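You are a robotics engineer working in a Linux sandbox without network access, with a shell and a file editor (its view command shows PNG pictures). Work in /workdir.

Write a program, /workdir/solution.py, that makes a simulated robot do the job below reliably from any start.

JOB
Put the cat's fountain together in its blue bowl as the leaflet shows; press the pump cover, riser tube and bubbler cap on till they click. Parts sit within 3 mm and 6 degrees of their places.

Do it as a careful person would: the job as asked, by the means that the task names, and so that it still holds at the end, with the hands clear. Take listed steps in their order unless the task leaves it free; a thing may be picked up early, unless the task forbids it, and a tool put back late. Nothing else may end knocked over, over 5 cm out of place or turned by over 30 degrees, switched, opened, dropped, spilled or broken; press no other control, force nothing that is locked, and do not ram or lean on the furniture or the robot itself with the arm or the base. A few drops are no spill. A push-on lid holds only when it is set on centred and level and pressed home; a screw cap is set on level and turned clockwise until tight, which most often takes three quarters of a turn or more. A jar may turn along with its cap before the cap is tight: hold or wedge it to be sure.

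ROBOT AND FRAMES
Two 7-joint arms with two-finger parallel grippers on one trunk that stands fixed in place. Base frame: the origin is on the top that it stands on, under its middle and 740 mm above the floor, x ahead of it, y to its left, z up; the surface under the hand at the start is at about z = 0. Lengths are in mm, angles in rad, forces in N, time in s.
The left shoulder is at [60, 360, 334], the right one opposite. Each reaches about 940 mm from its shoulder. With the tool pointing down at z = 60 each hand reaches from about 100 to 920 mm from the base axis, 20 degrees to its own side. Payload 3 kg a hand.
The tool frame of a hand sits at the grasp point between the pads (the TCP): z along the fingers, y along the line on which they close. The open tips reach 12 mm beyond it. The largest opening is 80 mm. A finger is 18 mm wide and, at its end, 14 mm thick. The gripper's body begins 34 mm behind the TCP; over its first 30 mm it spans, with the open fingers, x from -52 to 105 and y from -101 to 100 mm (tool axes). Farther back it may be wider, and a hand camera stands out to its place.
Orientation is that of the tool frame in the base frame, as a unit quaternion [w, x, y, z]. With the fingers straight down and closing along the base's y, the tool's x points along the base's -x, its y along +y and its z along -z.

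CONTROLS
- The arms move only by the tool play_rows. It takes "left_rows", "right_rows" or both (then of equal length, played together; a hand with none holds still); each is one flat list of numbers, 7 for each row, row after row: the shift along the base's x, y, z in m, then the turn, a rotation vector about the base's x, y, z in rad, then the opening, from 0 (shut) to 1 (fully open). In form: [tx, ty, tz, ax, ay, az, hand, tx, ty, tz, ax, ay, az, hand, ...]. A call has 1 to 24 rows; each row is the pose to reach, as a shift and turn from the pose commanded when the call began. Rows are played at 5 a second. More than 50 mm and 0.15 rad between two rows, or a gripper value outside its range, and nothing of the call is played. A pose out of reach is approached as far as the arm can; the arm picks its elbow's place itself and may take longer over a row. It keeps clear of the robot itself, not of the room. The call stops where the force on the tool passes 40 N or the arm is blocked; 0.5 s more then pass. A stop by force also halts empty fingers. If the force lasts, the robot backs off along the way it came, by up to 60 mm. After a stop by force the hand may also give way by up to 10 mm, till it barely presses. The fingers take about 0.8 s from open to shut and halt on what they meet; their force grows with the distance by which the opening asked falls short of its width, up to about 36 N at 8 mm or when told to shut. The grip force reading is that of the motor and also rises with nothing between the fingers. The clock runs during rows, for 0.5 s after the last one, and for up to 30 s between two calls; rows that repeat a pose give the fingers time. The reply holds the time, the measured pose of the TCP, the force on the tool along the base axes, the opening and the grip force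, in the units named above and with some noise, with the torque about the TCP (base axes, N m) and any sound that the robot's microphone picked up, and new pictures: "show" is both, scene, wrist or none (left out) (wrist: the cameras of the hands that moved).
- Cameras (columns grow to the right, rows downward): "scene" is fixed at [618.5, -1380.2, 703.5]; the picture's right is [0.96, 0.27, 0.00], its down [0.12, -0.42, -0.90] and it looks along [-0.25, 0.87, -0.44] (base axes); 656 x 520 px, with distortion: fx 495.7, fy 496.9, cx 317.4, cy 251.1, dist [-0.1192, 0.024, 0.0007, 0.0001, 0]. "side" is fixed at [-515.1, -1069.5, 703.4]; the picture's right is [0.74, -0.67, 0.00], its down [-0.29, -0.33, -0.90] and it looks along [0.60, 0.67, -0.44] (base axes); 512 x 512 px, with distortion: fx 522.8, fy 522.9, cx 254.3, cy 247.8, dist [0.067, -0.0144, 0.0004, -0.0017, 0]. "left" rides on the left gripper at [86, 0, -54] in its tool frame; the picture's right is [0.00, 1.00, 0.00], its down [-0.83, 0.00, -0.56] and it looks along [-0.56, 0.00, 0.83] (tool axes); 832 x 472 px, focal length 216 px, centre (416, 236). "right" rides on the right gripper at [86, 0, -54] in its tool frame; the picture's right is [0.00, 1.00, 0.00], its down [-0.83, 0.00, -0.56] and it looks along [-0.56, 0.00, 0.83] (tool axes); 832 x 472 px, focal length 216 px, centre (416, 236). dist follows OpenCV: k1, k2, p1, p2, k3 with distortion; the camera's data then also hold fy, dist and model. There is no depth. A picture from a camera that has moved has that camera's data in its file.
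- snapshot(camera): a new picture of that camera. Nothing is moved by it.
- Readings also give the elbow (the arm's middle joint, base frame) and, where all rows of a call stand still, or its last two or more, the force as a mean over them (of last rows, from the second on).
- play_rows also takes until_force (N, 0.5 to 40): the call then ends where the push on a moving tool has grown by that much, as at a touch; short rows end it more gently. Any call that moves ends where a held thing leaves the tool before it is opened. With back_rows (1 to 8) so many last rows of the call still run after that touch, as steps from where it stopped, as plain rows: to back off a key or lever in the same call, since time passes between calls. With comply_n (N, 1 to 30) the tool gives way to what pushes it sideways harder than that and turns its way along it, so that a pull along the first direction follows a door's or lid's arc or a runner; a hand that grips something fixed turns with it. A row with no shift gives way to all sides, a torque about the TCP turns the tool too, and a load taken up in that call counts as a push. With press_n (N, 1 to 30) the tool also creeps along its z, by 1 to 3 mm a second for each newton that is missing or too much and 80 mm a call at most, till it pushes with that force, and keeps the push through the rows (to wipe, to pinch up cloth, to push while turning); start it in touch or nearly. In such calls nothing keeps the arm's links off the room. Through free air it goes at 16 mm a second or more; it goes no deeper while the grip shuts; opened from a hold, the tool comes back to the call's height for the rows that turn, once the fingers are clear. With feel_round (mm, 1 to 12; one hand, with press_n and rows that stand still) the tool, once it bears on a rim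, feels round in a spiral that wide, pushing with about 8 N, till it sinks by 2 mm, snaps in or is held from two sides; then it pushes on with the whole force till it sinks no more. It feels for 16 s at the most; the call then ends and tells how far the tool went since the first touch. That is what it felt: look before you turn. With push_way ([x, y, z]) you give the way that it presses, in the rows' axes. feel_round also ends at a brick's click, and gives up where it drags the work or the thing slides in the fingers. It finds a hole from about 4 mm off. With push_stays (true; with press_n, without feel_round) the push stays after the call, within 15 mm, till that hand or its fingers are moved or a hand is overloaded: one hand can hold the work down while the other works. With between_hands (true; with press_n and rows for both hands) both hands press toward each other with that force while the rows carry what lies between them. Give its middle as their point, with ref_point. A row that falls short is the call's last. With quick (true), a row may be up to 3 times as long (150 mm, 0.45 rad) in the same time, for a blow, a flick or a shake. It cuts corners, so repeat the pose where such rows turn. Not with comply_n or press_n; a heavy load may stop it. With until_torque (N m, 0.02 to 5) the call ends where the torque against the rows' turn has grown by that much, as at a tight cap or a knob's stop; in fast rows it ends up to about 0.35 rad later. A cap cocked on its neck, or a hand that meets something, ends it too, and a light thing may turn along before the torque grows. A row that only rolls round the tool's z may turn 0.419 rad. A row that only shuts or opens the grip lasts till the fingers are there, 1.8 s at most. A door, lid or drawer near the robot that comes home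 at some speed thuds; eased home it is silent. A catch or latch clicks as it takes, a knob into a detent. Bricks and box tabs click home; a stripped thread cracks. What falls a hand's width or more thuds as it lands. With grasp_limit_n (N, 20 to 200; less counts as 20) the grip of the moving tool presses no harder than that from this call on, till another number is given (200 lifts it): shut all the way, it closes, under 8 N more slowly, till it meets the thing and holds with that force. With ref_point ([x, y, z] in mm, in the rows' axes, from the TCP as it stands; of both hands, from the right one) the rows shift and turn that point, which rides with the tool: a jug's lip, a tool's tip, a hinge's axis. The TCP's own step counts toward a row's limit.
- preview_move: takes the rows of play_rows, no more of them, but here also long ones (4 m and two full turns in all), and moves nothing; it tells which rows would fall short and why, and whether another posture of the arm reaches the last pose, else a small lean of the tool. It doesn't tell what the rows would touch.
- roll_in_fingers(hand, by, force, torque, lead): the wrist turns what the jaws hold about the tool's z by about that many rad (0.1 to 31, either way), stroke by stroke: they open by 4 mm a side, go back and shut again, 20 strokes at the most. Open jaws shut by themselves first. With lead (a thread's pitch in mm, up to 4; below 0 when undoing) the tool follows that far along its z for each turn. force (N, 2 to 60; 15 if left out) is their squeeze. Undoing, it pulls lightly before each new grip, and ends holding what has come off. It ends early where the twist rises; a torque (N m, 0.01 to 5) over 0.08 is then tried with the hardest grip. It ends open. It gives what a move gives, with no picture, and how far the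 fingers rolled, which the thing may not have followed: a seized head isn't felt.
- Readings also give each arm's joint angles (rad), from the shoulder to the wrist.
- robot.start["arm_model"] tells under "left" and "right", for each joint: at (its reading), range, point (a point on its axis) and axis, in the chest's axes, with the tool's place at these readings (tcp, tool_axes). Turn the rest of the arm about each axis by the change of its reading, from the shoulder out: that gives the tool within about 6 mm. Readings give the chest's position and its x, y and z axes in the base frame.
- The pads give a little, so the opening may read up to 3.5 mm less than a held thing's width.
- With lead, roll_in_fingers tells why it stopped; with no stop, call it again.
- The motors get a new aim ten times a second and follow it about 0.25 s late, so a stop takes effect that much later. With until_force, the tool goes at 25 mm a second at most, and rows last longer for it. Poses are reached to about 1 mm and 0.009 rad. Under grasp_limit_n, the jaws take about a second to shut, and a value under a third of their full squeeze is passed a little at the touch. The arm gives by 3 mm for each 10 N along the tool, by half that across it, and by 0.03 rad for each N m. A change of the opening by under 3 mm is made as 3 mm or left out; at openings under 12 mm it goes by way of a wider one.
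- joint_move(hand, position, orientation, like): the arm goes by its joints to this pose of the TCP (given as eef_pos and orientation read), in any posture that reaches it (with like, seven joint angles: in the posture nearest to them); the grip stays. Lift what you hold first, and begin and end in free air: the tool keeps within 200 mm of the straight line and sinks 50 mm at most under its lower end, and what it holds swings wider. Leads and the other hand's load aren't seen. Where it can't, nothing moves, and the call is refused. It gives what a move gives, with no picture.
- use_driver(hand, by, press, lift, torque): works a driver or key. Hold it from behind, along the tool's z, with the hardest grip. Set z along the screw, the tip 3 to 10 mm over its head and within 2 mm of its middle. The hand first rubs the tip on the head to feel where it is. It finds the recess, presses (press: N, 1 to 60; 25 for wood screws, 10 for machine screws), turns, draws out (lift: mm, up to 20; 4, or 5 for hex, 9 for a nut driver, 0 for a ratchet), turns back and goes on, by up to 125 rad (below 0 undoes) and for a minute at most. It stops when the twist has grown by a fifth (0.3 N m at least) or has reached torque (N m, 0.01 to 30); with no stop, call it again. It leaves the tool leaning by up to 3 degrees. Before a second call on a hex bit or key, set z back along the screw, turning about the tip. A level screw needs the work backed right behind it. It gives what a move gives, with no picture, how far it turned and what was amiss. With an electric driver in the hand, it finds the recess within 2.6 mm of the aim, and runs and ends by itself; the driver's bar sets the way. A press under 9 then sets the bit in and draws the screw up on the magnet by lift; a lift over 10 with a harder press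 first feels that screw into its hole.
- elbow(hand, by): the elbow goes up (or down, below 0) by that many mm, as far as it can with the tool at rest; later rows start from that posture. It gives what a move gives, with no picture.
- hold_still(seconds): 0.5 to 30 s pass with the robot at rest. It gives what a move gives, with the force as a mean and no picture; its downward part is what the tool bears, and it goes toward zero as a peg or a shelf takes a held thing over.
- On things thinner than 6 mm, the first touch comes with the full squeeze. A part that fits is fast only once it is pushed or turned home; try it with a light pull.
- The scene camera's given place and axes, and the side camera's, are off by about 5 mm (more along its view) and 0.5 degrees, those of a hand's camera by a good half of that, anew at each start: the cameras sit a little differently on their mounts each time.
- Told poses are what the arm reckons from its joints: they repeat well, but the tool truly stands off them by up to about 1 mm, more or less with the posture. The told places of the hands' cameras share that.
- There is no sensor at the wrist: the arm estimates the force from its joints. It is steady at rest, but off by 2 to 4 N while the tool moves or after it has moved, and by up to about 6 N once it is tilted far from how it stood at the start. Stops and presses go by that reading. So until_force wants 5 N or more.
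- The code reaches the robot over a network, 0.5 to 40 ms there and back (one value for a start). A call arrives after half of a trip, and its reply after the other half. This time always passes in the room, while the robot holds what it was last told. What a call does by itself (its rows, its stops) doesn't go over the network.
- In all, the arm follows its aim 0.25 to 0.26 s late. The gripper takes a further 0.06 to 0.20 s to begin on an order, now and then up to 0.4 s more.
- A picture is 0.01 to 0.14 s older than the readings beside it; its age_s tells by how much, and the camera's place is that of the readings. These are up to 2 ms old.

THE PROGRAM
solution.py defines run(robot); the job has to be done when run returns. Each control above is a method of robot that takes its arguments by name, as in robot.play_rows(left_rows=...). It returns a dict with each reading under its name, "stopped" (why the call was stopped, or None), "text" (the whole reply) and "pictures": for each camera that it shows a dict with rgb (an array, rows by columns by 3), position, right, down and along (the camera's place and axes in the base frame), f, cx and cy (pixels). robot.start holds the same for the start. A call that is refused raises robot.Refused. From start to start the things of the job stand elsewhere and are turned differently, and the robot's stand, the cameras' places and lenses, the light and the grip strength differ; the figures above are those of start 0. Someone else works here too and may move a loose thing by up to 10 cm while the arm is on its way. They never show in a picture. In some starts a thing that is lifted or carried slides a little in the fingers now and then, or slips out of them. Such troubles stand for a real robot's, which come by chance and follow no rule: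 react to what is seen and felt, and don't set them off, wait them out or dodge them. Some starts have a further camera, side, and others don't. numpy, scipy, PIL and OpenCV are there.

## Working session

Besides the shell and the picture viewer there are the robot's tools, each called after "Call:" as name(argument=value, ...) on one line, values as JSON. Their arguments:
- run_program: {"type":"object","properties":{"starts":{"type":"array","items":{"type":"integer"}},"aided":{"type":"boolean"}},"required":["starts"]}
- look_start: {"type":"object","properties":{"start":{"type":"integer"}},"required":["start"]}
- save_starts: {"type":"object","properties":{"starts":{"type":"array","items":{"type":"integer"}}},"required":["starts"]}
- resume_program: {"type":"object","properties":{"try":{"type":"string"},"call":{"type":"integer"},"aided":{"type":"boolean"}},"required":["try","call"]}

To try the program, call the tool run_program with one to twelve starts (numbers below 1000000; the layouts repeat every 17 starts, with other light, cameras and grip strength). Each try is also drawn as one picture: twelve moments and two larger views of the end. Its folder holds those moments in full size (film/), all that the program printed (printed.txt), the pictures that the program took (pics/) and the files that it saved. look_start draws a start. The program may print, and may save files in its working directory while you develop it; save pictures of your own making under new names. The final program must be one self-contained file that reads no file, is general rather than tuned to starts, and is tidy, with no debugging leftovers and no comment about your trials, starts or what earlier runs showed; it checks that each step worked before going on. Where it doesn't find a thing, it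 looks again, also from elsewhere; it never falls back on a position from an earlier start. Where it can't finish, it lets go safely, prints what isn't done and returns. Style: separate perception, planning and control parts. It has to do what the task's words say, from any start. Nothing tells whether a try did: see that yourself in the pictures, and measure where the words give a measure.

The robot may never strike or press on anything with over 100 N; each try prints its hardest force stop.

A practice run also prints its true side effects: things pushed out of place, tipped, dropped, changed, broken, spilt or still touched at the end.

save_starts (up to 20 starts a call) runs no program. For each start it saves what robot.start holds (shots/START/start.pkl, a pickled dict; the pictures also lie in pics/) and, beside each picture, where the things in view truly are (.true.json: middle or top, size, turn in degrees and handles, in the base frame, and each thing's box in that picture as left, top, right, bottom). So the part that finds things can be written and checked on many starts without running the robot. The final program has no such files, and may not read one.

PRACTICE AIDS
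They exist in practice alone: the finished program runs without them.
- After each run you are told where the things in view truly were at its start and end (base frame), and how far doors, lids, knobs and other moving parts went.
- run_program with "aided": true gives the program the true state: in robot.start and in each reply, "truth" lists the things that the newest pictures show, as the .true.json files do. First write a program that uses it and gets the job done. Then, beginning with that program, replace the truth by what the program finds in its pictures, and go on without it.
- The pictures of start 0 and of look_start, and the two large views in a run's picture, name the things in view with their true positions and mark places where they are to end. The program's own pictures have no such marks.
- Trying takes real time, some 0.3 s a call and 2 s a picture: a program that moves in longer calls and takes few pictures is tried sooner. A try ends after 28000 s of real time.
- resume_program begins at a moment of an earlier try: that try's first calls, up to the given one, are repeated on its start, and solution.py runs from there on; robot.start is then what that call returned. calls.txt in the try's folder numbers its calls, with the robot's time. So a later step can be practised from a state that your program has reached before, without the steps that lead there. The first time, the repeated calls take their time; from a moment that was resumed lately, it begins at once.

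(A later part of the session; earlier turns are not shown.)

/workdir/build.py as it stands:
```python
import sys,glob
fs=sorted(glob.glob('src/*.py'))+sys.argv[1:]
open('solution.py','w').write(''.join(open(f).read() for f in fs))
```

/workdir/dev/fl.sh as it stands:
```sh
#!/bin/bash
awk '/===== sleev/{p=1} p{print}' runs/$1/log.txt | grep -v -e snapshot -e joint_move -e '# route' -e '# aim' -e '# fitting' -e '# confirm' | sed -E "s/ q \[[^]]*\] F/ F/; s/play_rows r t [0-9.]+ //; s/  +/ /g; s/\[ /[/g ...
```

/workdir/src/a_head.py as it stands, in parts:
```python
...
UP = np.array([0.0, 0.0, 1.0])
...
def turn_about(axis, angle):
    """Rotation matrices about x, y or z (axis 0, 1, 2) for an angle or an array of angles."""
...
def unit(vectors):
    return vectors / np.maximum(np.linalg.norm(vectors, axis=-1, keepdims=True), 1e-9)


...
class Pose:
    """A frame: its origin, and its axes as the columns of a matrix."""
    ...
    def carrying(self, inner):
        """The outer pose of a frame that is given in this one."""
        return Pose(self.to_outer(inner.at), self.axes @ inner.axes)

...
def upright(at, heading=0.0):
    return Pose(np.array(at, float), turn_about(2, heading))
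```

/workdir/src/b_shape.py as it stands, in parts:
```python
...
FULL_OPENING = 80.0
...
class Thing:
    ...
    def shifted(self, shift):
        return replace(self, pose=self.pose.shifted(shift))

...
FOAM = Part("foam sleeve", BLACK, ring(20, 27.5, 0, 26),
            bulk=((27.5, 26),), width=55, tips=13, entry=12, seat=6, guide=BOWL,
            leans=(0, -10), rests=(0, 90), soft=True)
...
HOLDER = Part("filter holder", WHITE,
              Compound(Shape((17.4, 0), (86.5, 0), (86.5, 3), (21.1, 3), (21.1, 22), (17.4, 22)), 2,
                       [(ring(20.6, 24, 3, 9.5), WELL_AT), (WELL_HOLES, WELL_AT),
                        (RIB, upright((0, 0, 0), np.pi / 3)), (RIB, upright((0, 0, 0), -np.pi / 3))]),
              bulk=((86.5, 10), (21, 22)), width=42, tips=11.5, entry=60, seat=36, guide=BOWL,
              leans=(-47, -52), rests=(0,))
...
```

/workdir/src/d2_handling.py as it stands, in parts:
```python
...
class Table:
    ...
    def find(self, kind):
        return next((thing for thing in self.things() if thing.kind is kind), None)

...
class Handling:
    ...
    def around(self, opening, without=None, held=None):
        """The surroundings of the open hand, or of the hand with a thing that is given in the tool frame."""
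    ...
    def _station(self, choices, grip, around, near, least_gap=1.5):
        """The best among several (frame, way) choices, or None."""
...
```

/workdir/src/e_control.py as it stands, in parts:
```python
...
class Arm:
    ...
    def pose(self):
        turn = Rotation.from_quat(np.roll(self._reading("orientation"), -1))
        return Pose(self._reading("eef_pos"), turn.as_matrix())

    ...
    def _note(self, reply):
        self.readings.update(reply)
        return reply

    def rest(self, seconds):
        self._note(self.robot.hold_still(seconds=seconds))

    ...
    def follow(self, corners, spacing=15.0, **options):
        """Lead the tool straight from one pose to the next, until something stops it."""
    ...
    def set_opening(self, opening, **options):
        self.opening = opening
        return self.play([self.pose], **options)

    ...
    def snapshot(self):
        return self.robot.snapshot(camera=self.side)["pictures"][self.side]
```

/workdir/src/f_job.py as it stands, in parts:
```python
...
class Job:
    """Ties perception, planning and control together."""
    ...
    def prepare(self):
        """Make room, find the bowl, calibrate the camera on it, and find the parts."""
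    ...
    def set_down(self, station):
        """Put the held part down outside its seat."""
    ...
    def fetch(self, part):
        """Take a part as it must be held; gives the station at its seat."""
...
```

```bash
cd /workdir && sed -n 337,480p runs/044_start514/log.txt | grep -v ' snapshot ' | sed -E "s/ q \[[^]]*\] F/ F/; s/play_rows r //" | cut -c1-230
```

```text
   # DROP foam sleeve [ 305. -503.   84.]
   # !!!!! TROUBLE dropped | last: sleev [ 222.  -569.9   -0.4] tilt0.0 s0.86; sleev [ 222.  -569.9   -0.4] tilt0.0 s0.86
237 hold_still r t 344.7 [305.2, -479.7, 87.2] F [0.7, -0.9, -0.5] w 62.8 0.1 {'seconds': 0.5}  
238 hold_still r t 345.7 [305.2, -479.7, 87.2] F [0.6, -0.9, -0.7] w 62.8 0.1 {'seconds': 0.5}  
239 hold_still r t 346.7 [305.2, -479.7, 87.2] F [0.7, -1.0, -0.4] w 62.8 0.1 {'seconds': 0.5}  
240 t 348.1 [305.1, -478.8, 109.2] F [0.5, 0.6, -1.3] w 62.8 0.1 {'until_force': 15}  
241 t 349.1 [305.0, -478.7, 109.2] F [0.6, 0.4, -1.2] w 79.8 0.1   
   # route 1 False
242 joint_move r t 351.1 [416.5, -656.6, 140.6] F [1.8, -0.4, -1.4] w 79.8 0.0   
243 joint_move r t 353.1 [401.0, -684.5, 173.7] F [1.6, -0.2, -0.9] w 79.8 0.0   
244 joint_move r t 355.1 [183.2, -694.1, 187.4] F [-1.5, -1.2, 1.1] w 79.8 0.1   
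   # route 1 False
246 joint_move r t 356.8 [360.4, -710.5, 187.2] F [-1.8, -1.7, 1.3] w 79.8 0.0   
   # route 1 False
248 joint_move r t 358.6 [360.5, -424.4, 187.3] F [-0.8, -1.4, 2.7] w 79.8 0.1   
   # route 1 False
250 joint_move r t 360.3 [361.1, -118.4, 187.4] F [-1.8, -1.7, 1.2] w 79.8 0.0   
   # route 1 False
252 joint_move r t 361.6 [182.7, -46.3, 187.7] F [0.4, -2.0, 1.2] w 79.8 0.1   
   # inventory holde [ 374.9 -559.1    0. ] tilt0.0 s0.83; disc [ 391.7 -136.2   -0. ] tilt0.0 s0.84; cup [220.7 -70.3  -0. ] tilt0.0 s0.90; tube [ 327.6 -718.9   -0. ] tilt0.0 s0.84; cap [ 302.6 -775.1   -0. ] tilt0.0 s0.76; stan
   # route 1 False
254 joint_move r t 366.7 [342.9, -24.6, 176.2] F [-2.4, -0.4, 0.9] w 79.8 0.1   
255 joint_move r t 368.6 [473.9, -266.4, 135.0] F [1.3, 1.4, -0.9] w 79.8 0.1   
256 joint_move r t 370.9 [298.2, -482.8, 111.8] F [0.7, -0.1, -0.7] w 79.8 0.0   
   # route 1 False
258 joint_move r t 375.0 [292.8, -494.3, 111.6] F [0.6, 0.7, -1.2] w 79.8 0.1   
   # examine [ 300. -491.    0.] -> sleev [ 301.1 -490.7    0. ] tilt0.0 s0.86 [ 301. -491.   13.] | T[300.0, -491.0] z-1.0 t4 sleeve 14s
   # fitting ===== sleev [ 301.1 -490.7    0. ] tilt0.0 s0.86 lean 0 h -121 -135 roll 0 put [ 308. -352.    6.] q [-0.84  0.35  0.51  2.6   2.5  -0.29 -0.77] [-0.74  0.21  0.92  2.68  2.65 -0.37 -0.16]
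260 t 379.3 [292.8, -494.3, 111.6] F [0.9, 0.6, -1.2] w 66.8 0.1   
   # route 1 False
261 joint_move r t 381.2 [312.5, -557.4, 160.8] F [1.9, -0.4, -1.5] w 66.8 0.0   
262 joint_move r t 383.1 [301.8, -558.8, 119.0] F [1.0, 0.6, 0.2] w 66.8 0.0   
263 joint_move r t 385.0 [301.3, -490.8, 48.6] F [1.0, 0.2, 0.1] w 66.8 0.0   
   # confirm sleev [ 301.  -491.5    1.7] tilt4.1 s0.85 T[300.0, -491.0] z-1.0 t4
265 t 386.6 [300.6, -491.3, 24.4] F [0.1, 0.3, -0.4] w 66.8 0.1 {'until_force': 10}  
266 t 387.9 [300.6, -491.3, 24.5] F [0.2, 0.2, -0.1] w 46.9 3.5 {'grasp_limit_n': 40} stopped in row 1 (right hand): the held thing left the tool; the commanded pose is now the 
267 hold_still r t 390.4 [300.6, -491.3, 24.5] F [-0.1, 0.4, 0.2] w 46.7 3.5 {'seconds': 2.0}  
268 hold_still r t 391.4 [300.6, -491.3, 24.5] F [0.3, 0.4, -0.1] w 46.7 3.7 {'seconds': 0.5}  
269 hold_still r t 392.4 [300.6, -491.3, 24.5] F [0.2, 0.4, 0.0] w 46.7 2.6 {'seconds': 0.5}  
270 t 393.3 [300.6, -491.3, 24.5] F [-0.1, 0.4, -0.3] w 66.7 0.0   
271 t 394.2 [300.7, -491.0, 23.9] F [0.4, -0.1, -0.1] w 66.7 0.0 {'until_force': 10}  
272 t 395.3 [301.7, -491.5, 24.0] F [0.1, 0.2, 0.0] w 46.5 4.1 {'grasp_limit_n': 40} stopped in row 1 (right hand): the held thing left the tool; the commanded pose is now the 
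273 hold_still r t 397.8 [301.8, -491.4, 24.1] F [0.2, 0.1, -0.2] w 48.9 2.6 {'seconds': 2.0}  
274 hold_still r t 398.9 [301.8, -491.4, 24.1] F [0.1, 0.1, 0.0] w 48.9 2.6 {'seconds': 0.5}  
275 hold_still r t 399.9 [301.8, -491.4, 24.1] F [0.1, 0.1, 0.0] w 48.9 2.5 {'seconds': 0.5}  
276 t 400.8 [301.8, -491.4, 24.1] F [0.1, 0.1, -0.3] w 67.0 0.0   
277 t 401.5 [300.9, -492.3, 24.3] F [0.3, -0.1, -1.4] w 67.0 0.0 {'until_force': 10}  
278 t 402.4 [300.2, -491.7, 24.2] F [0.5, -0.7, -0.8] w 48.4 6.1 {'grasp_limit_n': 40}  
279 hold_still r t 404.9 [300.2, -491.7, 24.2] F [0.3, -0.9, -0.8] w 48.5 3.0 {'seconds': 2.0}  
280 hold_still r t 405.9 [300.2, -491.7, 24.2] F [0.3, -1.0, -0.7] w 48.5 2.6 {'seconds': 0.5}  
281 hold_still r t 407.0 [300.2, -491.7, 24.2] F [0.3, -0.8, -0.7] w 48.5 2.4 {'seconds': 0.5}  
282 t 407.9 [300.2, -491.7, 24.1] F [0.3, -1.0, -0.7] w 67.5 0.1   
283 t 408.8 [301.4, -491.3, 23.9] F [-0.3, 0.2, -0.9] w 67.5 0.1 {'until_force': 10}  
284 t 410.1 [301.6, -491.4, 24.2] F [0.1, 0.2, -0.6] w 46.1 4.1 {'grasp_limit_n': 40} stopped in row 1 (right hand): the held thing left the tool; the commanded pose is now the 
285 hold_still r t 412.6 [301.7, -491.5, 24.4] F [-0.1, 0.1, -1.0] w 44.6 16.7 {'seconds': 2.0}  
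286 hold_still r t 413.6 [301.5, -491.4, 24.4] F [-0.1, 0.1, -0.2] w 48.0 1.9 {'seconds': 0.5}  
287 hold_still r t 414.7 [301.5, -491.4, 24.4] F [0.0, 0.2, -1.0] w 49.0 2.0 {'seconds': 0.5}  
288 t 416.0 [301.5, -491.4, 24.4] F [0.0, 0.4, -1.0] w 67.0 0.0   
289 t 417.3 [301.2, -491.8, 24.0] F [0.1, 0.4, -0.4] w 67.0 0.1 {'until_force': 10}  
290 t 418.5 [301.3, -491.7, 24.1] F [0.1, 0.2, -0.2] w 41.5 6.9 {'grasp_limit_n': 40} stopped in row 1 (right hand): the held thing left the tool; the commanded pose is now the 
291 hold_still r t 421.0 [301.2, -491.7, 24.1] F [0.0, 0.0, -0.4] w 48.8 1.8 {'seconds': 2.0}  
292 hold_still r t 422.1 [301.2, -491.8, 24.1] F [0.1, 0.1, -0.4] w 48.8 1.5 {'seconds': 0.5}  
293 hold_still r t 423.1 [301.2, -491.8, 24.1] F [0.1, 0.2, -0.5] w 48.8 1.7 {'seconds': 0.5}  
294 t 424.6 [301.2, -491.8, 49.7] F [-0.2, -0.6, 0.4] w 48.8 1.6   
   # route 2 True
295 joint_move r t 426.3 [296.9, -487.0, 109.5] F [0.7, -0.4, -0.5] w 48.8 2.5   
296 joint_move r t 428.6 [308.1, -351.7, 92.6] F [-0.4, -0.4, -0.4] w 48.8 1.9   
   # watch_held sleev in grip [-0.39  0.2   1.08] [-2.51 -3.76] s0.74 0.75
   # aim [ 308.1 -352.     5.8] | bowl [ 308.1 -352.    -0.2] tilt0.0 s0.68; bowl [ 308.1 -352.    -0.2] tilt0.0 s0.68
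298 t 431.9 [308.1, -353.8, 43.5] F [1.1, -0.1, 0.4] w 52.9 20.4 {'until_force': 10}  
   # watch_held sleev in grip [-1.89  0.4   2.15] [-1.57 -3.3 ] s0.82 0.82
   # aim [ 308.2 -351.9    6. ] | bowl [ 308.2 -351.9    0. ] tilt0.0 s0.70; bowl [ 308.2 -351.9    0. ] tilt0.0 s0.70
   # !!!!! TROUBLE it has shifted too far in the fingers | last: bowl [ 308.2 -351.9    0. ] tilt0.0 s0.70; bowl [ 308.2 -351.9    0. ] tilt0.0 s0.70
300 t 435.3 [308.2, -353.7, 109.7] F [-0.4, -0.2, -0.4] w 53.2 21.1 {'until_force': 15}  
   # route 2 True
301 joint_move r t 437.6 [263.3, -508.2, 90.3] F [0.1, 0.5, -0.7] w 53.2 21.8   
302 joint_move r t 439.2 [301.7, -490.0, 49.4] F [-0.3, 0.4, 0.4] w 53.2 21.4   
   # watch_held sleev in grip [-1.97  0.11  1.97] [-1.79 -3.21] s0.79 0.79
304 t 440.7 [299.9, -494.3, 31.8] F [0.1, -0.2, 0.9] w 53.2 21.4 {'until_force': 10}  
305 t 442.2 [300.6, -494.8, 25.2] F [0.1, 0.9, 0.9] w 53.2 21.7 {'until_force': 6} stopped in row 5 (right hand): the force on the tool changed by as much as was asked; the  
306 t 443.3 [300.6, -494.8, 25.2] F [0.3, 0.7, 0.9] w 67.2 0.0   
307 t 444.4 [300.7, -495.2, 47.1] F [0.1, 0.9, 0.2] w 67.2 0.1   
308 t 447.5 [300.8, -494.3, 109.8] F [1.1, 0.8, -0.5] w 67.2 0.0 {'until_force': 15}  
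309 t 448.4 [300.8, -494.3, 109.8] F [1.0, 0.8, -0.6] w 80.0 0.1   
   # route 1 False
310 joint_move r t 450.4 [398.1, -691.4, 140.7] F [3.0, 0.6, -0.9] w 80.0 0.1   
311 joint_move r t 452.2 [381.0, -725.0, 182.2] F [4.1, 0.6, -1.2] w 80.0 0.0   
312 joint_move r t 454.2 [169.1, -699.8, 187.6] F [-0.8, -0.7, 1.4] w 80.0 0.0   
   # route 1 False
314 joint_move r t 456.3 [360.6, -710.8, 187.1] F [-2.6, -0.6, 1.4] w 80.0 0.0   
   # route 1 False
316 joint_move r t 458.8 [360.8, -425.9, 187.3] F [-0.7, -1.5, 1.4] w 80.0 0.0   
   # route 1 False
318 joint_move r t 460.5 [361.0, -119.1, 187.1] F [-2.7, -0.6, 1.9] w 80.0 0.1   
   # route 1 False
320 joint_move r t 462.6 [184.2, -46.1, 187.6] F [-0.5, -2.2, 1.0] w 80.0 0.1   
   # inventory sleev [ 301. -492.    0.] tilt0.0 s1.00; holde [ 374.9 -559.1    0. ] tilt0.0 s0.83; disc [ 391.7 -136.2   -0. ] tilt0.0 s0.84; cup [220.7 -70.3  -0. ] tilt0.0 s0.90; tube [ 327.6 -718.9   -0. ] tilt0.0 s0.84; cap [
   # fitting ===== sleev [ 301. -492.    0.] tilt0.0 s1.00 lean 0 h -120 -135 roll 0 put [ 308. -352.    6.] q [-0.85  0.35  0.52  2.6   2.49 -0.29 -0.77] [-0.74  0.21  0.92  2.68  2.65 -0.37 -0.16]
322 t 466.8 [183.3, -47.0, 187.1] F [-0.4, -2.1, 1.4] w 67.0 0.1   
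   # route 2 False
323 joint_move r t 469.0 [537.1, -156.9, 363.7] F [0.2, 1.4, -1.5] w 67.0 0.0   
324 joint_move r t 470.9 [559.2, -409.4, 215.3] F [2.6, 1.3, -0.8] w 67.0 0.0   
325 joint_move r t 472.6 [300.4, -492.0, 49.3] F [0.3, -0.5, 0.0] w 67.0 0.1   
   # confirm sleev [ 301.6 -493.3    1.7] tilt4.1 s0.85 T[301.0, -493.0] z-1.0 t4
327 t 474.3 [302.3, -493.4, 23.9] F [1.5, 0.5, 0.1] w 67.0 0.0 {'until_force': 10}  
328 t 475.2 [302.2, -493.4, 23.8] F [1.5, 0.7, 0.2] w 48.8 2.5 {'grasp_limit_n': 40}  
329 hold_still r t 477.7 [302.2, -493.4, 23.8] F [1.5, 0.7, 0.6] w 48.6 1.6 {'seconds': 2.0}  
330 hold_still r t 478.7 [302.2, -493.4, 23.8] F [1.5, 0.8, 0.6] w 48.6 2.0 {'seconds': 0.5}  
331 hold_still r t 479.7 [302.2, -493.4, 23.8] F [1.2, 0.4, 0.6] w 48.6 1.6 {'seconds': 0.5}  
332 t 480.7 [301.6, -493.6, 39.9] F [0.5, 0.3, 0.4] w 48.6 2.0  stopped in row 3 (right hand): the held thing left the tool; the commanded pose is now the 
333 t 481.4 [301.1, -493.6, 48.7] F [0.1, 0.8, -0.2] w 48.6 2.2   
   # route 2 True
334 joint_move r t 483.1 [274.0, -498.7, 106.1] F [0.6, 0.2, -0.3] w 48.6 2.1   
335 joint_move r t 485.2 [308.3, -351.7, 93.2] F [0.5, -0.2, -0.7] w 48.6 1.5   
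   # watch_held sleev in grip [0.66 0.17 2.18] [-0.74 -3.27] s0.74 0.76
   # aim [ 308.  -352.2    6. ] | bowl [ 308.  -352.2   -0. ] tilt0.0 s0.71; bowl [ 308.  -352.2   -0. ] tilt0.0 s0.71
337 t 488.6 [308.3, -353.0, 42.0] F [-0.2, 0.6, 0.1] w 53.0 21.2 {'until_force': 10}  
   # watch_held sleev in grip [-0.65  0.25  2.61] [-0.49 -3.12] s0.82 0.82
   # aim [ 308.2 -351.9    5.9] | bowl [ 308.2 -351.9   -0.1] tilt0.0 s0.68; bowl [ 308.2 -351.9   -0.1] tilt0.0 s0.68
   # !!!!! TROUBLE it has shifted too far in the fingers | last: bowl [ 308.2 -351.9   -0.1] tilt0.0 s0.68; bowl [ 308.2 -351.9   -0.1] tilt0.0 s0.68
339 t 492.1 [308.5, -352.6, 109.3] F [-0.4, -0.1, -0.7] w 53.2 22.0 {'until_force': 15}  
   # route 2 True
340 joint_move r t 494.1 [308.1, -495.1, 106.6] F [0.9, 0.4, 0.5] w 53.2 21.4   
341 joint_move r t 495.2 [300.4, -492.1, 48.7] F [1.4, 0.4, -0.6] w 53.2 21.4   
```

```bash
cd /workdir && cat dev/x11.py; grep -h 'passed its limit' runs/*/log.txt | sed -E "s/ q \[[^]]*\] F/ F/" | cut -c1-330 | tail -20; sed -n 1,60p src/c2_fit.py | grep -n -E 'STANDING|ADRIFT|LEVEL|SEEN|GLIMPSED'; grep -n '^493' runs/044_start514/calls.txt | cut -c1-600
```

```text
def run(robot):
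    j = Job(robot); arm = j.arm
    def bowl():
        r = robot.snapshot(camera="scene")
        return [(t["centre"], t["tilt"]) for t in r.get("truth", []) if t["name"] in ("fountain bowl", "pump motor")]
    p = arm.pose; print(p.at, bowl())
    goal = Pose(np.array([176.8, -328.4, 27.8]), p.axes); back = unit((p.at - goal.at) * (1, 1, 0))
    arm.follow([goal.shifted(25 * UP + 4 * back)])
    for z in (20, 12, 6, 3, 1, 0, -1, -2, -3, -4, -5):
        r = arm.follow([goal.shifted(z * UP + 4 * back * max(z, 0) / 25)], 2.0, until_force=10); arm.rest(0.5)
        print(z, arm.pose.at, arm.readings['right_force'], arm.readings['right_wrist_torque'], r['stopped'])
        if r['stopped']: break
    print(bowl())
32 play_rows r t 54.4 [308.0, -347.7, 25.7] F [0.3, -1.4, -0.5] w 30.5 29.6 {'press_n': 8, 'push_way': [0, 0, -1], 'feel_round': 3} stopped in row 8 (right hand): the force on the tool passed its limit at 40 N (the readings are from after the stop); the commanded pose is now the measured one ['the right tool went since the first
132 play_rows r t 190.8 [303.3, -350.6, 25.8] F [1.5, 1.6, 3.1] w 63.2 0.0  stopped in row 1 (right hand): the force on the tool passed its limit at 54 N (the reading 
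267 play_rows r t 378.2 [313.7, -350.7, 27.7] F [0.1, 0.2, 0.5] w 53.7 22.6 {'until_force': 15} stopped in row 7 (right hand): the force on the tool passed its limit at 48 N (the reading 
538 play_rows r t 842.7 [310.2, -397.3, 115.2] F [1.3, -0.9, 1.6] w 23.4 23.2 {'press_n': 23, 'push_way': [0, 0, -1]} stopped in row 8 (right hand): the force on the tool passed its limit at 43 N (the reading 
539 play_rows r t 843.8 [310.0, -397.5, 115.1] F [-0.5, -1.2, 3.5] w 23.4 23.0 {'press_n': 30, 'push_way': [0, 0, -1]} stopped in row 3 (right hand): the force on the tool passed its limit at 42 N (the reading 
44 play_rows r t 76.9 [172.3, -308.0, 24.7] F [-0.3, -0.2, 1.5] w 43.7 0.1 {'until_force': 10} stopped in row 10 (right hand): the force on the tool passed its limit at 40 N (the readin 
34 play_rows r t 54.3 [413.1, -402.9, 56.8] F [-2.1, -0.5, -1.6] w 5.2 41.5 {'until_force': 15} stopped in row 6 (right hand): the force on the tool passed its limit at 40 N (the reading 
110 play_rows r t 171.8 [293.6, -345.3, 42.7] F [0.8, 2.4, 6.0] w 50.0 2.1 {'until_force': 10} stopped in row 20 (right hand): the force on the tool passed its limit at 63 N (the readin 
135 play_rows r t 202.3 [307.5, -348.6, 39.0] F [-0.3, -0.4, 3.7] w 49.5 1.1 {'until_force': 10} stopped in row 19 (right hand): the force on the tool passed its limit at 54 N (the readin 
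399 play_rows r t 515.6 [295.4, -344.6, 62.5] F [-1.1, 2.6, 3.1] w 33.8 16.4 {'until_force': 15} stopped in row 5 (right hand): the force on the tool passed its limit at 66 N (the reading 
1126 play_rows r t 1336.0 [292.4, -345.4, 38.8] F [0.0, -0.8, 1.1] w 53.2 20.4 {'until_force': 15} stopped in row 15 (right hand): the force on the tool passed its limit at 40 N (the readin 
333 play_rows r t 426.9 [309.7, -351.4, 62.2] F [-0.3, -1.2, 0.4] w 34.5 15.7 {'until_force': 15} stopped in row 4 (right hand): the force on the tool passed its limit at 41 N (the reading 
190 play_rows r t 245.6 [268.9, -312.5, 63.1] F [1.0, 1.2, 5.5] w 36.4 18.3 {'until_force': 15} stopped in row 3 (right hand): the force on the tool passed its limit at 40 N (the reading 
608 play_rows r t 740.5 [265.8, -312.5, 31.8] F [0.1, 1.5, 0.6] w 52.9 17.2 {'until_force': 15} stopped in row 20 (right hand): the force on the tool passed its limit at 40 N (the readin 
736 play_rows r t 884.9 [266.4, -311.1, 26.9] F [1.2, 5.7, -3.3] w 53.2 18.6 {'until_force': 15} stopped in row 18 (right hand): the force on the tool passed its limit at 101 N (the readi 
737 play_rows r t 885.4 [266.2, -312.8, 27.5] F [-0.5, 0.6, 0.6] w 53.2 19.1  stopped in row 1 (right hand): the force on the tool passed its limit at 71 N (the reading 
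738 play_rows r t 886.0 [265.9, -312.1, 26.8] F [-2.3, 5.1, 10.8] w 53.2 18.0 {'until_force': 15} stopped in row 1 (right hand): the force on the tool passed its limit at 53 N (the reading 
101 play_rows r t 154.0 [176.8, -328.4, 27.8] F [-1.4, -2.9, 0.4] w 44.5 0.1 {'until_force': 10} stopped in row 10 (right hand): the force on the tool passed its limit at 40 N (the readin 
146 play_rows r t 222.0 [278.7, -345.7, 40.4] F [0.3, 0.4, 0.9] w 30.6 38.9 {'press_n': 17, 'push_way': [0, 0, -1]} stopped in row 3 (right hand): the force on the tool passed its limit at 40 N (the reading ['heard: snap']
493 play_rows r t 705.4 [302.4, -497.3, 23.3] F [1.1, 0.6, 0.4] w 48.9 0.1 {'grasp_limit_n': 40} stopped in row 1 (right hand): the force on the tool passed its limit at 134 N (the readin 
493:493 707.9 s hold_still
```

```bash
cd /workdir && cat src/c2_fit.py
```

```text
def nudged(pose, change):
    """A pose after a shift (mm) and a turn (hundredths of a rad) in its own axes."""
    return pose.carrying(Pose(change[:3], Rotation.from_rotvec(change[3:] / 100).as_matrix()))


def best_shift(views, shape, pose, spans, others):
    """The pose, shifted along the base's axes to where the shape's edges match best, and that match."""
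    nearest = min(np.linalg.norm(pose.at - view.camera.at) / view.focal for view in views)
    volume = np.prod([2 * span for span in spans if span])
    step = max(1.2 * nearest, (volume / 6000) ** (1 / np.count_nonzero(spans)))
    ticks = [step * np.arange(-int(span / step), int(span / step) + 1) for span in spans]
    shifts = np.stack(np.meshgrid(*ticks), -1).reshape(-1, 3)
    total, count = np.zeros(len(shifts)), 20
    for view in views:
        points, tangents = view.edges_of(shape, pose, others, spacing=4.0)
        every = len(points) // 250 + 1
        points, tangents = pose.to_outer(points[::every]), tangents[::every] @ pose.axes.T
        moved = np.float32(view.camera.to_inner(points)) + np.float32(shifts @ view.camera.axes)[:, None]
        total += view.edge_match(view.pixels(moved), view.normals(points, tangents)[1]).sum(axis=1)
        count += len(points)
    return pose.shifted(shifts[total.argmax()]), total.max() / count


def best_turn(views, shape, pose):
    """The pose, turned about its own axis to where the shape's features match best."""
    turns = turn_about(2, np.arange(0, shape.period, 0.6 / shape.radius))
    total = np.zeros(len(turns))
    for view in views:
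        points, tangents = shape.edges(pose.to_inner(view.camera.at), 2.0 + shape.radius / 50)
        for k, turn in enumerate(turns):
            turned = pose.to_outer(points @ turn.T)
            pixels, normals = view.normals(turned, tangents @ (pose.axes @ turn).T)
            total[k] += view.edge_match(pixels, normals)[view.in_sight(turned)].sum()
    return Pose(pose.at, pose.axes @ turns[total.argmax()])


def settle(views, shape, place, spread, others=(), reaches=(3.0, 2.0, 1.5)):
    """Fit numbers so that the edges of a shape lie on those in the pictures.

    place(numbers, view) gives the poses of the camera and of the shape.  The numbers start at
    zero, with the given spread.  Returns them, and the share of edge points that fit.
    """
    numbers, stiffness = np.zeros(len(spread)), np.diag(np.maximum(spread, 1e-3) ** -2.0)
    for reach in reaches:
        found = []
        for view in views:
            view.camera, pose = place(numbers, view)
            points, tangents = view.edges_of(shape, pose, others, spacing=2.0)
            if len(points) < 12:
                continue
            pixels, normals = view.normals(pose.to_outer(points), tangents @ pose.axes.T)
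            tries = [place(numbers + step, view) for step in 0.01 * np.eye(len(spread))]
            moved = np.array([view.pixels(camera.to_inner(pose.to_outer(points))) for camera, pose in tries])
            found.append((((moved - pixels) * normals).sum(-1).T / 0.01, *view.nearest_edges(pixels, normals, reach)))
        if not found:
            return numbers, 0.0
        slopes, offsets, weights = map(np.concatenate, zip(*found))
        change = np.zeros(len(spread))
        for _ in range(6):
            trust = weights / (1 + (4 * (slopes @ change - offsets) / reach) ** 2)
            change = np.linalg.solve(slopes.T @ (slopes * trust[:, None]) + stiffness,
                                     slopes.T @ (trust * offsets) - stiffness @ numbers)
        numbers = numbers + change
    return numbers, float((weights * (np.abs(slopes @ change - offsets) < 0.7)).sum() / (len(weights) + 4))


def sight(views, guess, spans, spread, others=(), any_turn=False):
    """Search for a thing round its guessed pose, then fit it closely.

    spans is how far to search along the base's axes; spread is the trust in the outcome
    of that search: three shifts and two tilts, along and about those axes.
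    """
    shape, pose = guess.kind.shape, guess.pose
    if any(spans):
        pose, _ = best_shift(views, shape.body if any_turn else shape, pose, spans, others)
    if any_turn and shape.period:
        pose, _ = best_shift(views, shape, best_turn(views, shape, pose), (2, 2, 0), others)

    def placed(numbers):
        spin = numbers[5] * pose.axes[:, 2]
        return pose.moved(numbers[:3], (np.r_[numbers[3:5], 0] + spin) / 100)

    numbers, support = settle(views, shape, lambda numbers, view: (view.camera, placed(numbers)),
                              np.r_[spread, 10 if shape.period else 0], others)
    return Thing(guess.kind, placed(numbers), support)


def calibrate(views, bowl):
    """The camera's true pose in its told one, and the bowl, from several views of the empty bowl."""
    loosely = [sight([view], bowl, (12, 12, 9), (3, 3, 3, 2, 2)).pose for view in views]
    marks = np.array([(0, 0, 6), (0, 0, 60)])
    spread = np.array([3, 3, 4, 0.6, 0.6, 0.6, 10, 10])

    def place(numbers, view):
        return nudged(view.told, numbers[:6]), bowl.pose.shifted(np.r_[numbers[6:], 0])

    def misfit(numbers):
        gaps = [camera.to_inner(pose.to_outer(marks)) - view.camera.to_inner(seen.to_outer(marks))
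                for view, seen in zip(views, loosely) for camera, pose in [place(numbers, view)]]
        return np.r_[np.ravel(gaps) / 0.4, numbers / spread]

    rough = least_squares(misfit, np.zeros(8), loss="soft_l1").x
    fine, support = settle(views, BOWL.shape, lambda numbers, view: place(rough + numbers, view), spread / 5)
    return nudged(Pose(np.zeros(3)), (rough + fine)[:6]), Thing(BOWL, place(rough + fine, views[0])[1], support)


STANDING = (2, 2, 0.2, 0, 0)
LEVEL = (2, 2, 1, 0, 0)
ADRIFT = (2, 2, 2, 3, 3)
TUMBLED = (2, 2, 2, 10, 10)
GLIMPSED, SEEN = 0.29, 0.42


def borne_out(thing):
    """Whether a fit is good enough to believe; the black motor shows its edges only faintly."""
    return thing.support > (0.34 if thing.kind is MOTOR else SEEN)


def measurable(view, thing, others):
    """Whether enough of a thing should show in a picture to measure it."""
    return len(view.edges_of(thing.kind.shape, thing.pose, others, spacing=2.0)[0]) > (130 if thing.kind.wide else 70)


def track(view, guess, others, spans=(7, 7, 9), spread=ADRIFT, any_turn=False):
    """Fit a thing where it was last seen, unless it fits clearly better somewhere near."""
    near, far = (sight([view], guess, reach, spread, others, any_turn) for reach in ((0, 0, 0), spans))
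    return far if far.support > near.support + 0.06 else near


def shown(view, image, points, things):
    """The mean of an image at those points that no thing hides, or 0."""
    seen = view.in_sight(points, [(thing.kind.shape.body, thing.pose) for thing in things])
    return view.read(image, view.project(points[seen])).sum() / max(seen.sum(), 1)


def has_its_colour(view, thing, others):
    part, corners = thing.kind, thing.kind.shape.body.corners
    points = np.vstack([circle(radius, z) for radius, z in (corners + np.roll(corners, 2, axis=0)) / 2])
    likeness = np.maximum(view.likeness(part.colour), view.likeness(part.face or part.colour))
    return shown(view, np.sqrt(likeness), thing.pose.to_outer(points), others) > 0.3


def outline_match(view, thing, others):
    """How well the outline of a thing covers just what stands out from the ground near it: from 0 to 1."""
    eye, disc = view.camera.at, np.vstack([circle(k / 11, 0, 5 * k) for k in range(1, 12)])
    facing = Rotation.align_vectors(thing.middle - eye, UP)[0]
    points = eye + 1.4 * (thing.middle - eye + facing.apply(disc) * (1.5 * thing.kind.size + 4))
    small = [(other.kind.shape.body, other.pose) for other in others if not other.kind.wide]
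    points = points[view.in_sight(points, small)]
    inside, pixels = ~view.in_sight(points, [(thing.kind.shape, thing.pose)]), view.project(points)
    if inside.all():
        return 0.0
    tints = view.read(view.tint, pixels)
    usual = np.exp(-0.5 * (((tints - np.median(tints[~inside], axis=0)) / (0.09, 0.09, 0.5)) ** 2).sum(-1))
    stands_out = np.clip(1.5 - 3 * np.maximum(usual, view.read(view.ground, pixels)), 0, 1)
    return stands_out[inside].sum() / (np.maximum(stands_out, inside).sum() + 1)


def right_way_round(views, thing):
    """A thing whose ends differ mainly in colour, end for end if the pictures have it so."""
    part = thing.kind
    turned = replace(thing, pose=thing.pose.carrying(Pose(part.shape.height * UP, turn_about(0, np.pi))))
    face = circle(part.shape.radius / 2, part.shape.height + 1)

    def face_seen(way):
        points = way.pose.to_outer(face)
        return sum(shown(view, np.sqrt(view.likeness(part.face)) - 0.35, points, [way]) for view in views)

    return max(thing, turned, key=face_seen)


def merit(views, thing, others):
    """How well the pictures bear out a pose.  The tops of the parts have more edges to miss than their undersides."""
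    outline = np.mean([outline_match(view, thing, others) for view in views])
    return thing.support + 0.6 * outline + 0.1 * (not thing.fallen)


def polished(views, fit, others):
    """A fit after small turns about its middle, as far as they help."""
    half = fit.kind.shape.height / 2 * UP
    for angle in (0.13, 0.13, 0.06):
        turns = Rotation.from_rotvec(circle(angle, 0, 4)).as_matrix()
        tries = [replace(fit, pose=fit.pose.carrying(Pose(half - turn @ half, turn))) for turn in turns]
        fit = max(fit, *(sight(views, guess, (2, 2, 2), TUMBLED, others) for guess in tries),
                  key=lambda found: found.support)
    return fit


def best_fit(views, part, guesses, spans, others):
    """The best fit near any of some guessed poses that has the part's colour: (merit, thing)."""
    def best_first(things):
        return sorted(things, key=lambda thing: -merit(views, thing, others))

    rough = [Thing(part, *best_shift(views, part.shape.body, pose, spans, others)) for pose in guesses]
    rough.sort(key=lambda guess: -guess.support)
    fits = [sight(views, guess, (3, 3, 5), TUMBLED, others, any_turn=True)
            for guess in rough[:5] + best_first(rough[5:40])[:6]]
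    fits = [fit for fit in fits if fit.support > GLIMPSED and any(has_its_colour(view, fit, others) for view in views)]
    fits = best_first(polished(views, fit, others) for fit in best_first(fits)[:4])
    return (merit(views, fits[0], others), fits[0]) if fits else (0.0, None)


def middle_by_colour(views, part, place):
    """The point near a place, at any height, at which the pictures show a patch of a part's colour and size."""
    points = place * (1, 1, 0) + np.mgrid[-40:41:4, -40:41:4, 8:130:4].reshape(3, -1).T
    scores = np.zeros(len(points))
    for view in views:
        image = np.sqrt(view.likeness(part.colour)) * (1 - view.ground)
        facing = Rotation.align_vectors(place - view.camera.at, UP)[0]
        for share, weight in ((0.4, 1), (0.8, 1), (1.35, -1)):
            scores += weight * view.mean_round(image, points, facing.apply(circle(share * part.size, 0)))
    return points[scores.argmax()]


def likeliest_rest(views, guess, others):
    """A part that rests near a guess, on a level face or else perched on something; or None."""
    part, span = guess.kind, 12 + min(guess.kind.size, 40) / 2

    def slants(tilts, spacing):
        return [(heading, tilt) for tilt in tilts
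                for heading in np.linspace(0, 2 * np.pi, int(2 * np.pi * np.sin(tilt) / spacing) + 1, endpoint=False)]

    level = [part.resting(guess.spot, *slant) for slant in slants(np.radians(part.rests), 4.5 / part.size)]
    score, best = best_fit(views, part, [guess.pose, *level], (span, span, 0), others)
    crowded = any(apart(other.middle, guess.spot) < other.kind.shape.radius + 2 * part.size for other in others)
    if score < 1.0 and crowded and len(views) > 1:
        middle, step = middle_by_colour(views, part, guess.spot), 7 / part.size
        tilts = np.arange(0, max(np.radians(part.rests[-1]), 0.45), step)
        perched = [part.centred(middle, *slant) for slant in slants(tilts, step)]
        other_score, other = best_fit(views, part, perched, (span / 2,) * 3, others)
        if other_score > max(score + 0.1, 0.85):
            score, best = other_score, other
    if not best or (best.support < 0.52 and score < 1.0):
        return None
    return right_way_round(views, best) if part.face else best
```

```bash
cd /workdir && sed -n 483,494p runs/044_start514/calls.txt | cut -c1-200; cat > dev/x12.py <<'EOF'

def run(robot):
    j = Job(robot); arm = j.arm
    def foam():
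        r = robot.snapshot(camera="scene")
        return [(t["centre"], t["tilt"]) for t in r.get("truth", []) if t["name"] in ("foam sleeve",)]
    p = arm.pose; print(p.at, arm.width, foam())
    rng = np.random.default_rng(1)
    for variant in "ABAB":
        out = []
        for k in range(25):
            arm.opening = 67
            arm.follow([Pose(p.at, turn_about(2, rng.uniform(-0.3, 0.3)) @ p.axes)], until_force=10)
            if variant == "A":
                r = arm.set_opening(48.5, grasp_limit_n=40)
            else:
                rows = np.concatenate([[0, 0, 0, 0, 0, 0, w / FULL_OPENING] for w in (60.5, 57.5, 54.5, 51.5, 48.5)]).tolist()
                arm.opening = 48.5
                r = arm._note(robot.play_rows(right_rows=rows, grasp_limit_n=40))
            s = r['stopped'] or ''
            w0 = arm.width
            arm.rest(1.0)
            out.append(f"{w0:.0f}/{arm.width:.0f}/{arm.squeeze:.0f}" + ("L" if 'left' in s else s[40:90] if s else ''))
            r = arm.set_opening(67)
            if r['stopped']: out.append('open:' + r['stopped'][:90])
        print(variant, ' '.join(out), foam())
EOF
python3 build.py dev/x12.py
```

```text
483 694.9 s joint_move
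484 694.9 s snapshot
485 696.7 s play_rows
486 697.8 s play_rows
487 700.3 s hold_still
488 701.3 s hold_still
489 702.4 s hold_still
490 703.3 s play_rows
491 704.2 s play_rows
492 705.4 s play_rows
493 707.9 s hold_still
494 708.9 s hold_still
```

Call:
resume_program(try="044_start514", call=485, aided=true)

```text
start 514: the program ran to its end; ended at 1187 s after 405 calls; force stops 0; side effects: none; picture: runs/045_start514/film.png
truly, at the start (base frame, mm): fountain bowl middle [310.0, -350.0, 30.0], turned -90.0 degrees; pump motor middle [269.0, -221.0, 11.0], turned -97.0 degrees; impeller middle [143.0, -429.0, 18.0], turned -124.0 degrees; foam sleeve middle [222.0, -570.0, 13.0], turned -95.0 degrees; filter holder middle [375.0, -560.0, 11.0], turned -65.0 degrees; charcoal cartridge middle [149.0, -549.0, 8.0], turned -73.0 degrees; charcoal cartridge middle [148.0, -724.0, 8.0], turned -120.0 degrees; drinking disc middle [392.0, -137.0, 11.0], turned -86.0 degrees; spout cup middle [220.0, -71.0, 14.0], turned -93.0 degrees; pump cover middle [233.0, -164.0, 15.0], turned -102.0 degrees; riser tube middle [328.0, -719.0, 35.0], turned -89.0 degrees; bubbler cap middle [303.0, -775.0, 8.0], turned -75.0 degrees; white clothespin middle [235.0, 15.0, 8.0], turned 14.0 degrees; yellow t-shirt middle [416.0, 261.0, 2.0], its own corners (two of the hem, then the upper outer ends) [[166.0, 398.0, 2.0], [207.0, 67.0, 2.0], [561.0, 24.0, 3.0], [499.0, 525.0, 3.0]], the middle of its top edge [617.0, 285.0, 2.0], 100% lying open
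truly, at the end (base frame, mm): fountain bowl middle [310.0, -350.0, 30.0], turned -90.0 degrees; pump motor middle [310.0, -350.0, 17.0], turned 172.0 degrees; impeller middle [310.0, -350.0, 25.0], turned -14.0 degrees; foam sleeve middle [283.0, -525.0, 13.0], turned -61.0 degrees; filter holder middle [392.0, -571.0, 11.0], turned -66.0 degrees; charcoal cartridge middle [149.0, -549.0, 8.0], turned -73.0 degrees; charcoal cartridge middle [148.0, -724.0, 8.0], turned -120.0 degrees; drinking disc middle [392.0, -137.0, 11.0], turned -86.0 degrees; spout cup middle [220.0, -71.0, 14.0], turned -93.0 degrees; pump cover middle [322.0, -243.0, 16.0], turned 81.0 degrees; riser tube middle [328.0, -719.0, 35.0], turned -89.0 degrees; bubbler cap middle [303.0, -775.0, 8.0], turned -75.0 degrees; impeller stand middle [144.0, -428.0, 6.0], turned -124.0 degrees; yellow t-shirt middle [416.0, 261.0, 2.0], its own corners (two of the hem, then the upper outer ends) [[166.0, 398.0, 2.0], [207.0, 67.0, 2.0], [561.0, 24.0, 3.0], [499.0, 525.0, 3.0]], the middle of its top edge [617.0, 285.0, 2.0], 100% lying open; fountain leaflet middle [604.0, -414.0, 133.0], turned -90.0 degrees; white clothespin middle [235.0, 15.0, 8.0], turned 14.0 degrees
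[ 302.  -497.5   23.3] 66.7 [([291.0, -521.0, 15.0], 3)]
A 49/49/0 49/49/0 49/49/0 49/49/0 49/49/0 49/49/0 49/49/0 49/49/0 49/49/0 49/49/0 49/49/0 49/49/0 49/49/0 49/49/0 49/49/0 49/49/0 49/49/0 49/49/0 49/49/0 49/49/0 49/49/0 49/49/0 49/49/0 49/49/0 49/49/0 [([288.0, -525.0, 13.0], 0)]
B 49/49/0 49/49/0 49/49/0 49/49/0 49/49/0 49/49/0 49/49/0 49/49/0 49/49/0 49/49/0 49/49/0 49/49/0 49/49/0 49/49/0 49/49/0 49/49/0 49/49/0 49/49/0 49/49/0 49/49/0 49/49/0 49/49/0 49/49/0 49/49/0 49/49/0 [([286.0, -524.0, 13.0], 0)]
A 49/49/0 49/49/0 49/49/0 49/49/0 49/49/0 49/49/0 49/49/0 49/49/0 49/49/0 49/49/0 49/49/0 49/49/0 49/49/0 49/49/0 49/49/0 49/49/0 49/49/0 49/49/0 49/49/0 49/49/0 49/49/0 49/49/0 49/49/0 49/49/0 49/49/0 [([285.0, -525.0, 13.0], 0)]
B 49/49/0 49/49/0 49/49/0 49/49/0 49/49/0 49/49/0 49/49/0 49/49/0 49/49/0 49/49/0 49/49/0 49/49/0 49/49/0 49/49/0 49/49/0 49/49/0 49/49/0 49/49/0 48/48/0 48/48/0 48/48/0 48/48/0 48/48/0 48/48/0 48/48/0 [([283.0, -525.0, 13.0], 0)]
```

```bash
cd /workdir && cat > dev/x12.py <<'EOF'

def run(robot):
    j = Job(robot); arm = j.arm
    def foam():
        r = robot.snapshot(camera="scene")
        return [(t["centre"], t["tilt"]) for t in r.get("truth", []) if t["name"] in ("foam sleeve", "filter holder")]
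    j.prepare()
    j.fetch(FOAM)
    holder = j.table.find(HOLDER)
    spot = holder.pose.at + 96 * unit(np.array([-73.4, 61.8, 0])) + 3.5 * UP
    st = j.handling._station([(upright(spot, t), [50 * UP]) for t in j.handling.TURNS], j.grip, j.handling.around(67), arm.joints)
    j.set_down(st)
    print(spot, foam())
    rng = np.random.default_rng(1)
    for variant in "ABABAB":
        c = np.array(foam()[0][0]); 
        p = Pose(np.array([c[0] - 0.5, c[1] + 0.5, 23.5]), st.frame.carrying(j.grip).axes)
        arm.opening = 67
        arm.follow([p.shifted(25 * UP), p], until_force=10)
        out = []
        for k in range(25):
            arm.opening = 67
            arm.follow([Pose(p.at, turn_about(2, rng.uniform(-0.3, 0.3)) @ p.axes)], until_force=10)
            if variant == "A":
                r = arm.set_opening(48.5, grasp_limit_n=40)
            else:
                rows = np.concatenate([[0, 0, 0, 0, 0, 0, w / FULL_OPENING] for w in (60.5, 57.5, 54.5, 51.5, 48.5)]).tolist()
                arm.opening = 48.5
                r = arm._note(robot.play_rows(right_rows=rows, grasp_limit_n=40))
            s = r['stopped'] or ''
            w0 = arm.width
            arm.rest(1.0)
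            out.append(f"{w0:.0f}/{arm.width:.0f}/{arm.squeeze:.0f}" + ("L" if 'left' in s else s[40:90] if s else ''))
            r = arm.set_opening(67)
            if r['stopped']: out.append('open:' + r['stopped'][:90])
        print(variant, ' '.join(out), foam())
        arm.follow([p.shifted(25 * UP)])
EOF
python3 build.py dev/x12.py
```

```text
(no output)
```

Call:
run_program(starts=[514], aided=true)

```text
start 514: the program crashed; ended at 38 s after 25 calls; force stops 0; side effects: none; picture: runs/046_start514/film.png
truly, at the start (base frame, mm): fountain bowl middle [310.0, -350.0, 30.0], turned -90.0 degrees; pump motor middle [269.0, -221.0, 11.0], turned -97.0 degrees; impeller middle [143.0, -429.0, 18.0], turned -124.0 degrees; foam sleeve middle [222.0, -570.0, 13.0], turned -95.0 degrees; filter holder middle [375.0, -560.0, 11.0], turned -65.0 degrees; charcoal cartridge middle [149.0, -549.0, 8.0], turned -73.0 degrees; charcoal cartridge middle [148.0, -724.0, 8.0], turned -120.0 degrees; drinking disc middle [392.0, -137.0, 11.0], turned -86.0 degrees; spout cup middle [220.0, -71.0, 14.0], turned -93.0 degrees; pump cover middle [233.0, -164.0, 15.0], turned -102.0 degrees; riser tube middle [328.0, -719.0, 35.0], turned -89.0 degrees; bubbler cap middle [303.0, -775.0, 8.0], turned -75.0 degrees; white clothespin middle [235.0, 15.0, 8.0], turned 14.0 degrees; yellow t-shirt middle [416.0, 261.0, 2.0], its own corners (two of the hem, then the upper outer ends) [[166.0, 398.0, 2.0], [207.0, 67.0, 2.0], [561.0, 24.0, 3.0], [499.0, 525.0, 3.0]], the middle of its top edge [617.0, 285.0, 2.0], 100% lying open
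truly, at the end (base frame, mm): fountain bowl middle [310.0, -350.0, 30.0], turned -90.0 degrees; pump motor middle [269.0, -221.0, 11.0], turned -97.0 degrees; impeller middle [143.0, -429.0, 18.0], turned -124.0 degrees; foam sleeve middle [220.0, -620.0, 13.0], turned -94.0 degrees; filter holder middle [375.0, -560.0, 11.0], turned -65.0 degrees; charcoal cartridge middle [149.0, -549.0, 8.0], turned -73.0 degrees; charcoal cartridge middle [148.0, -724.0, 8.0], turned -120.0 degrees; drinking disc middle [392.0, -137.0, 11.0], turned -86.0 degrees; spout cup middle [220.0, -71.0, 14.0], turned -93.0 degrees; pump cover middle [233.0, -164.0, 15.0], turned -102.0 degrees; riser tube middle [328.0, -719.0, 35.0], turned -89.0 degrees; bubbler cap middle [303.0, -775.0, 8.0], turned -75.0 degrees; impeller stand middle [143.0, -429.0, 6.0], turned -124.0 degrees; yellow t-shirt middle [416.0, 261.0, 2.0], its own corners (two of the hem, then the upper outer ends) [[166.0, 398.0, 2.0], [207.0, 67.0, 2.0], [561.0, 24.0, 3.0], [499.0, 525.0, 3.0]], the middle of its top edge [617.0, 285.0, 2.0], 100% lying open; fountain leaflet middle [604.0, -414.0, 133.0], turned -90.0 degrees; white clothespin middle [235.0, 15.0, 8.0], turned 14.0 degrees
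Traceback (most recent call last):
  File "solution.py", line 2119, in run
    j.fetch(FOAM)
    ~~~~~~~^^^^^^
  File "solution.py", line 2038, in fetch
    seen = self.confirm(thing, self.look())
  File "solution.py", line 1865, in confirm
    raise Trouble("it is not where it was seen")
<run_path>.Trouble: it is not where it was seen
```

```bash
cd /workdir && sed -i 's/    j.fetch(FOAM)/    j.persist(lambda: j.fetch(FOAM), j.recover)/' dev/x12.py && python3 build.py dev/x12.py
```

```text
(no output)
```

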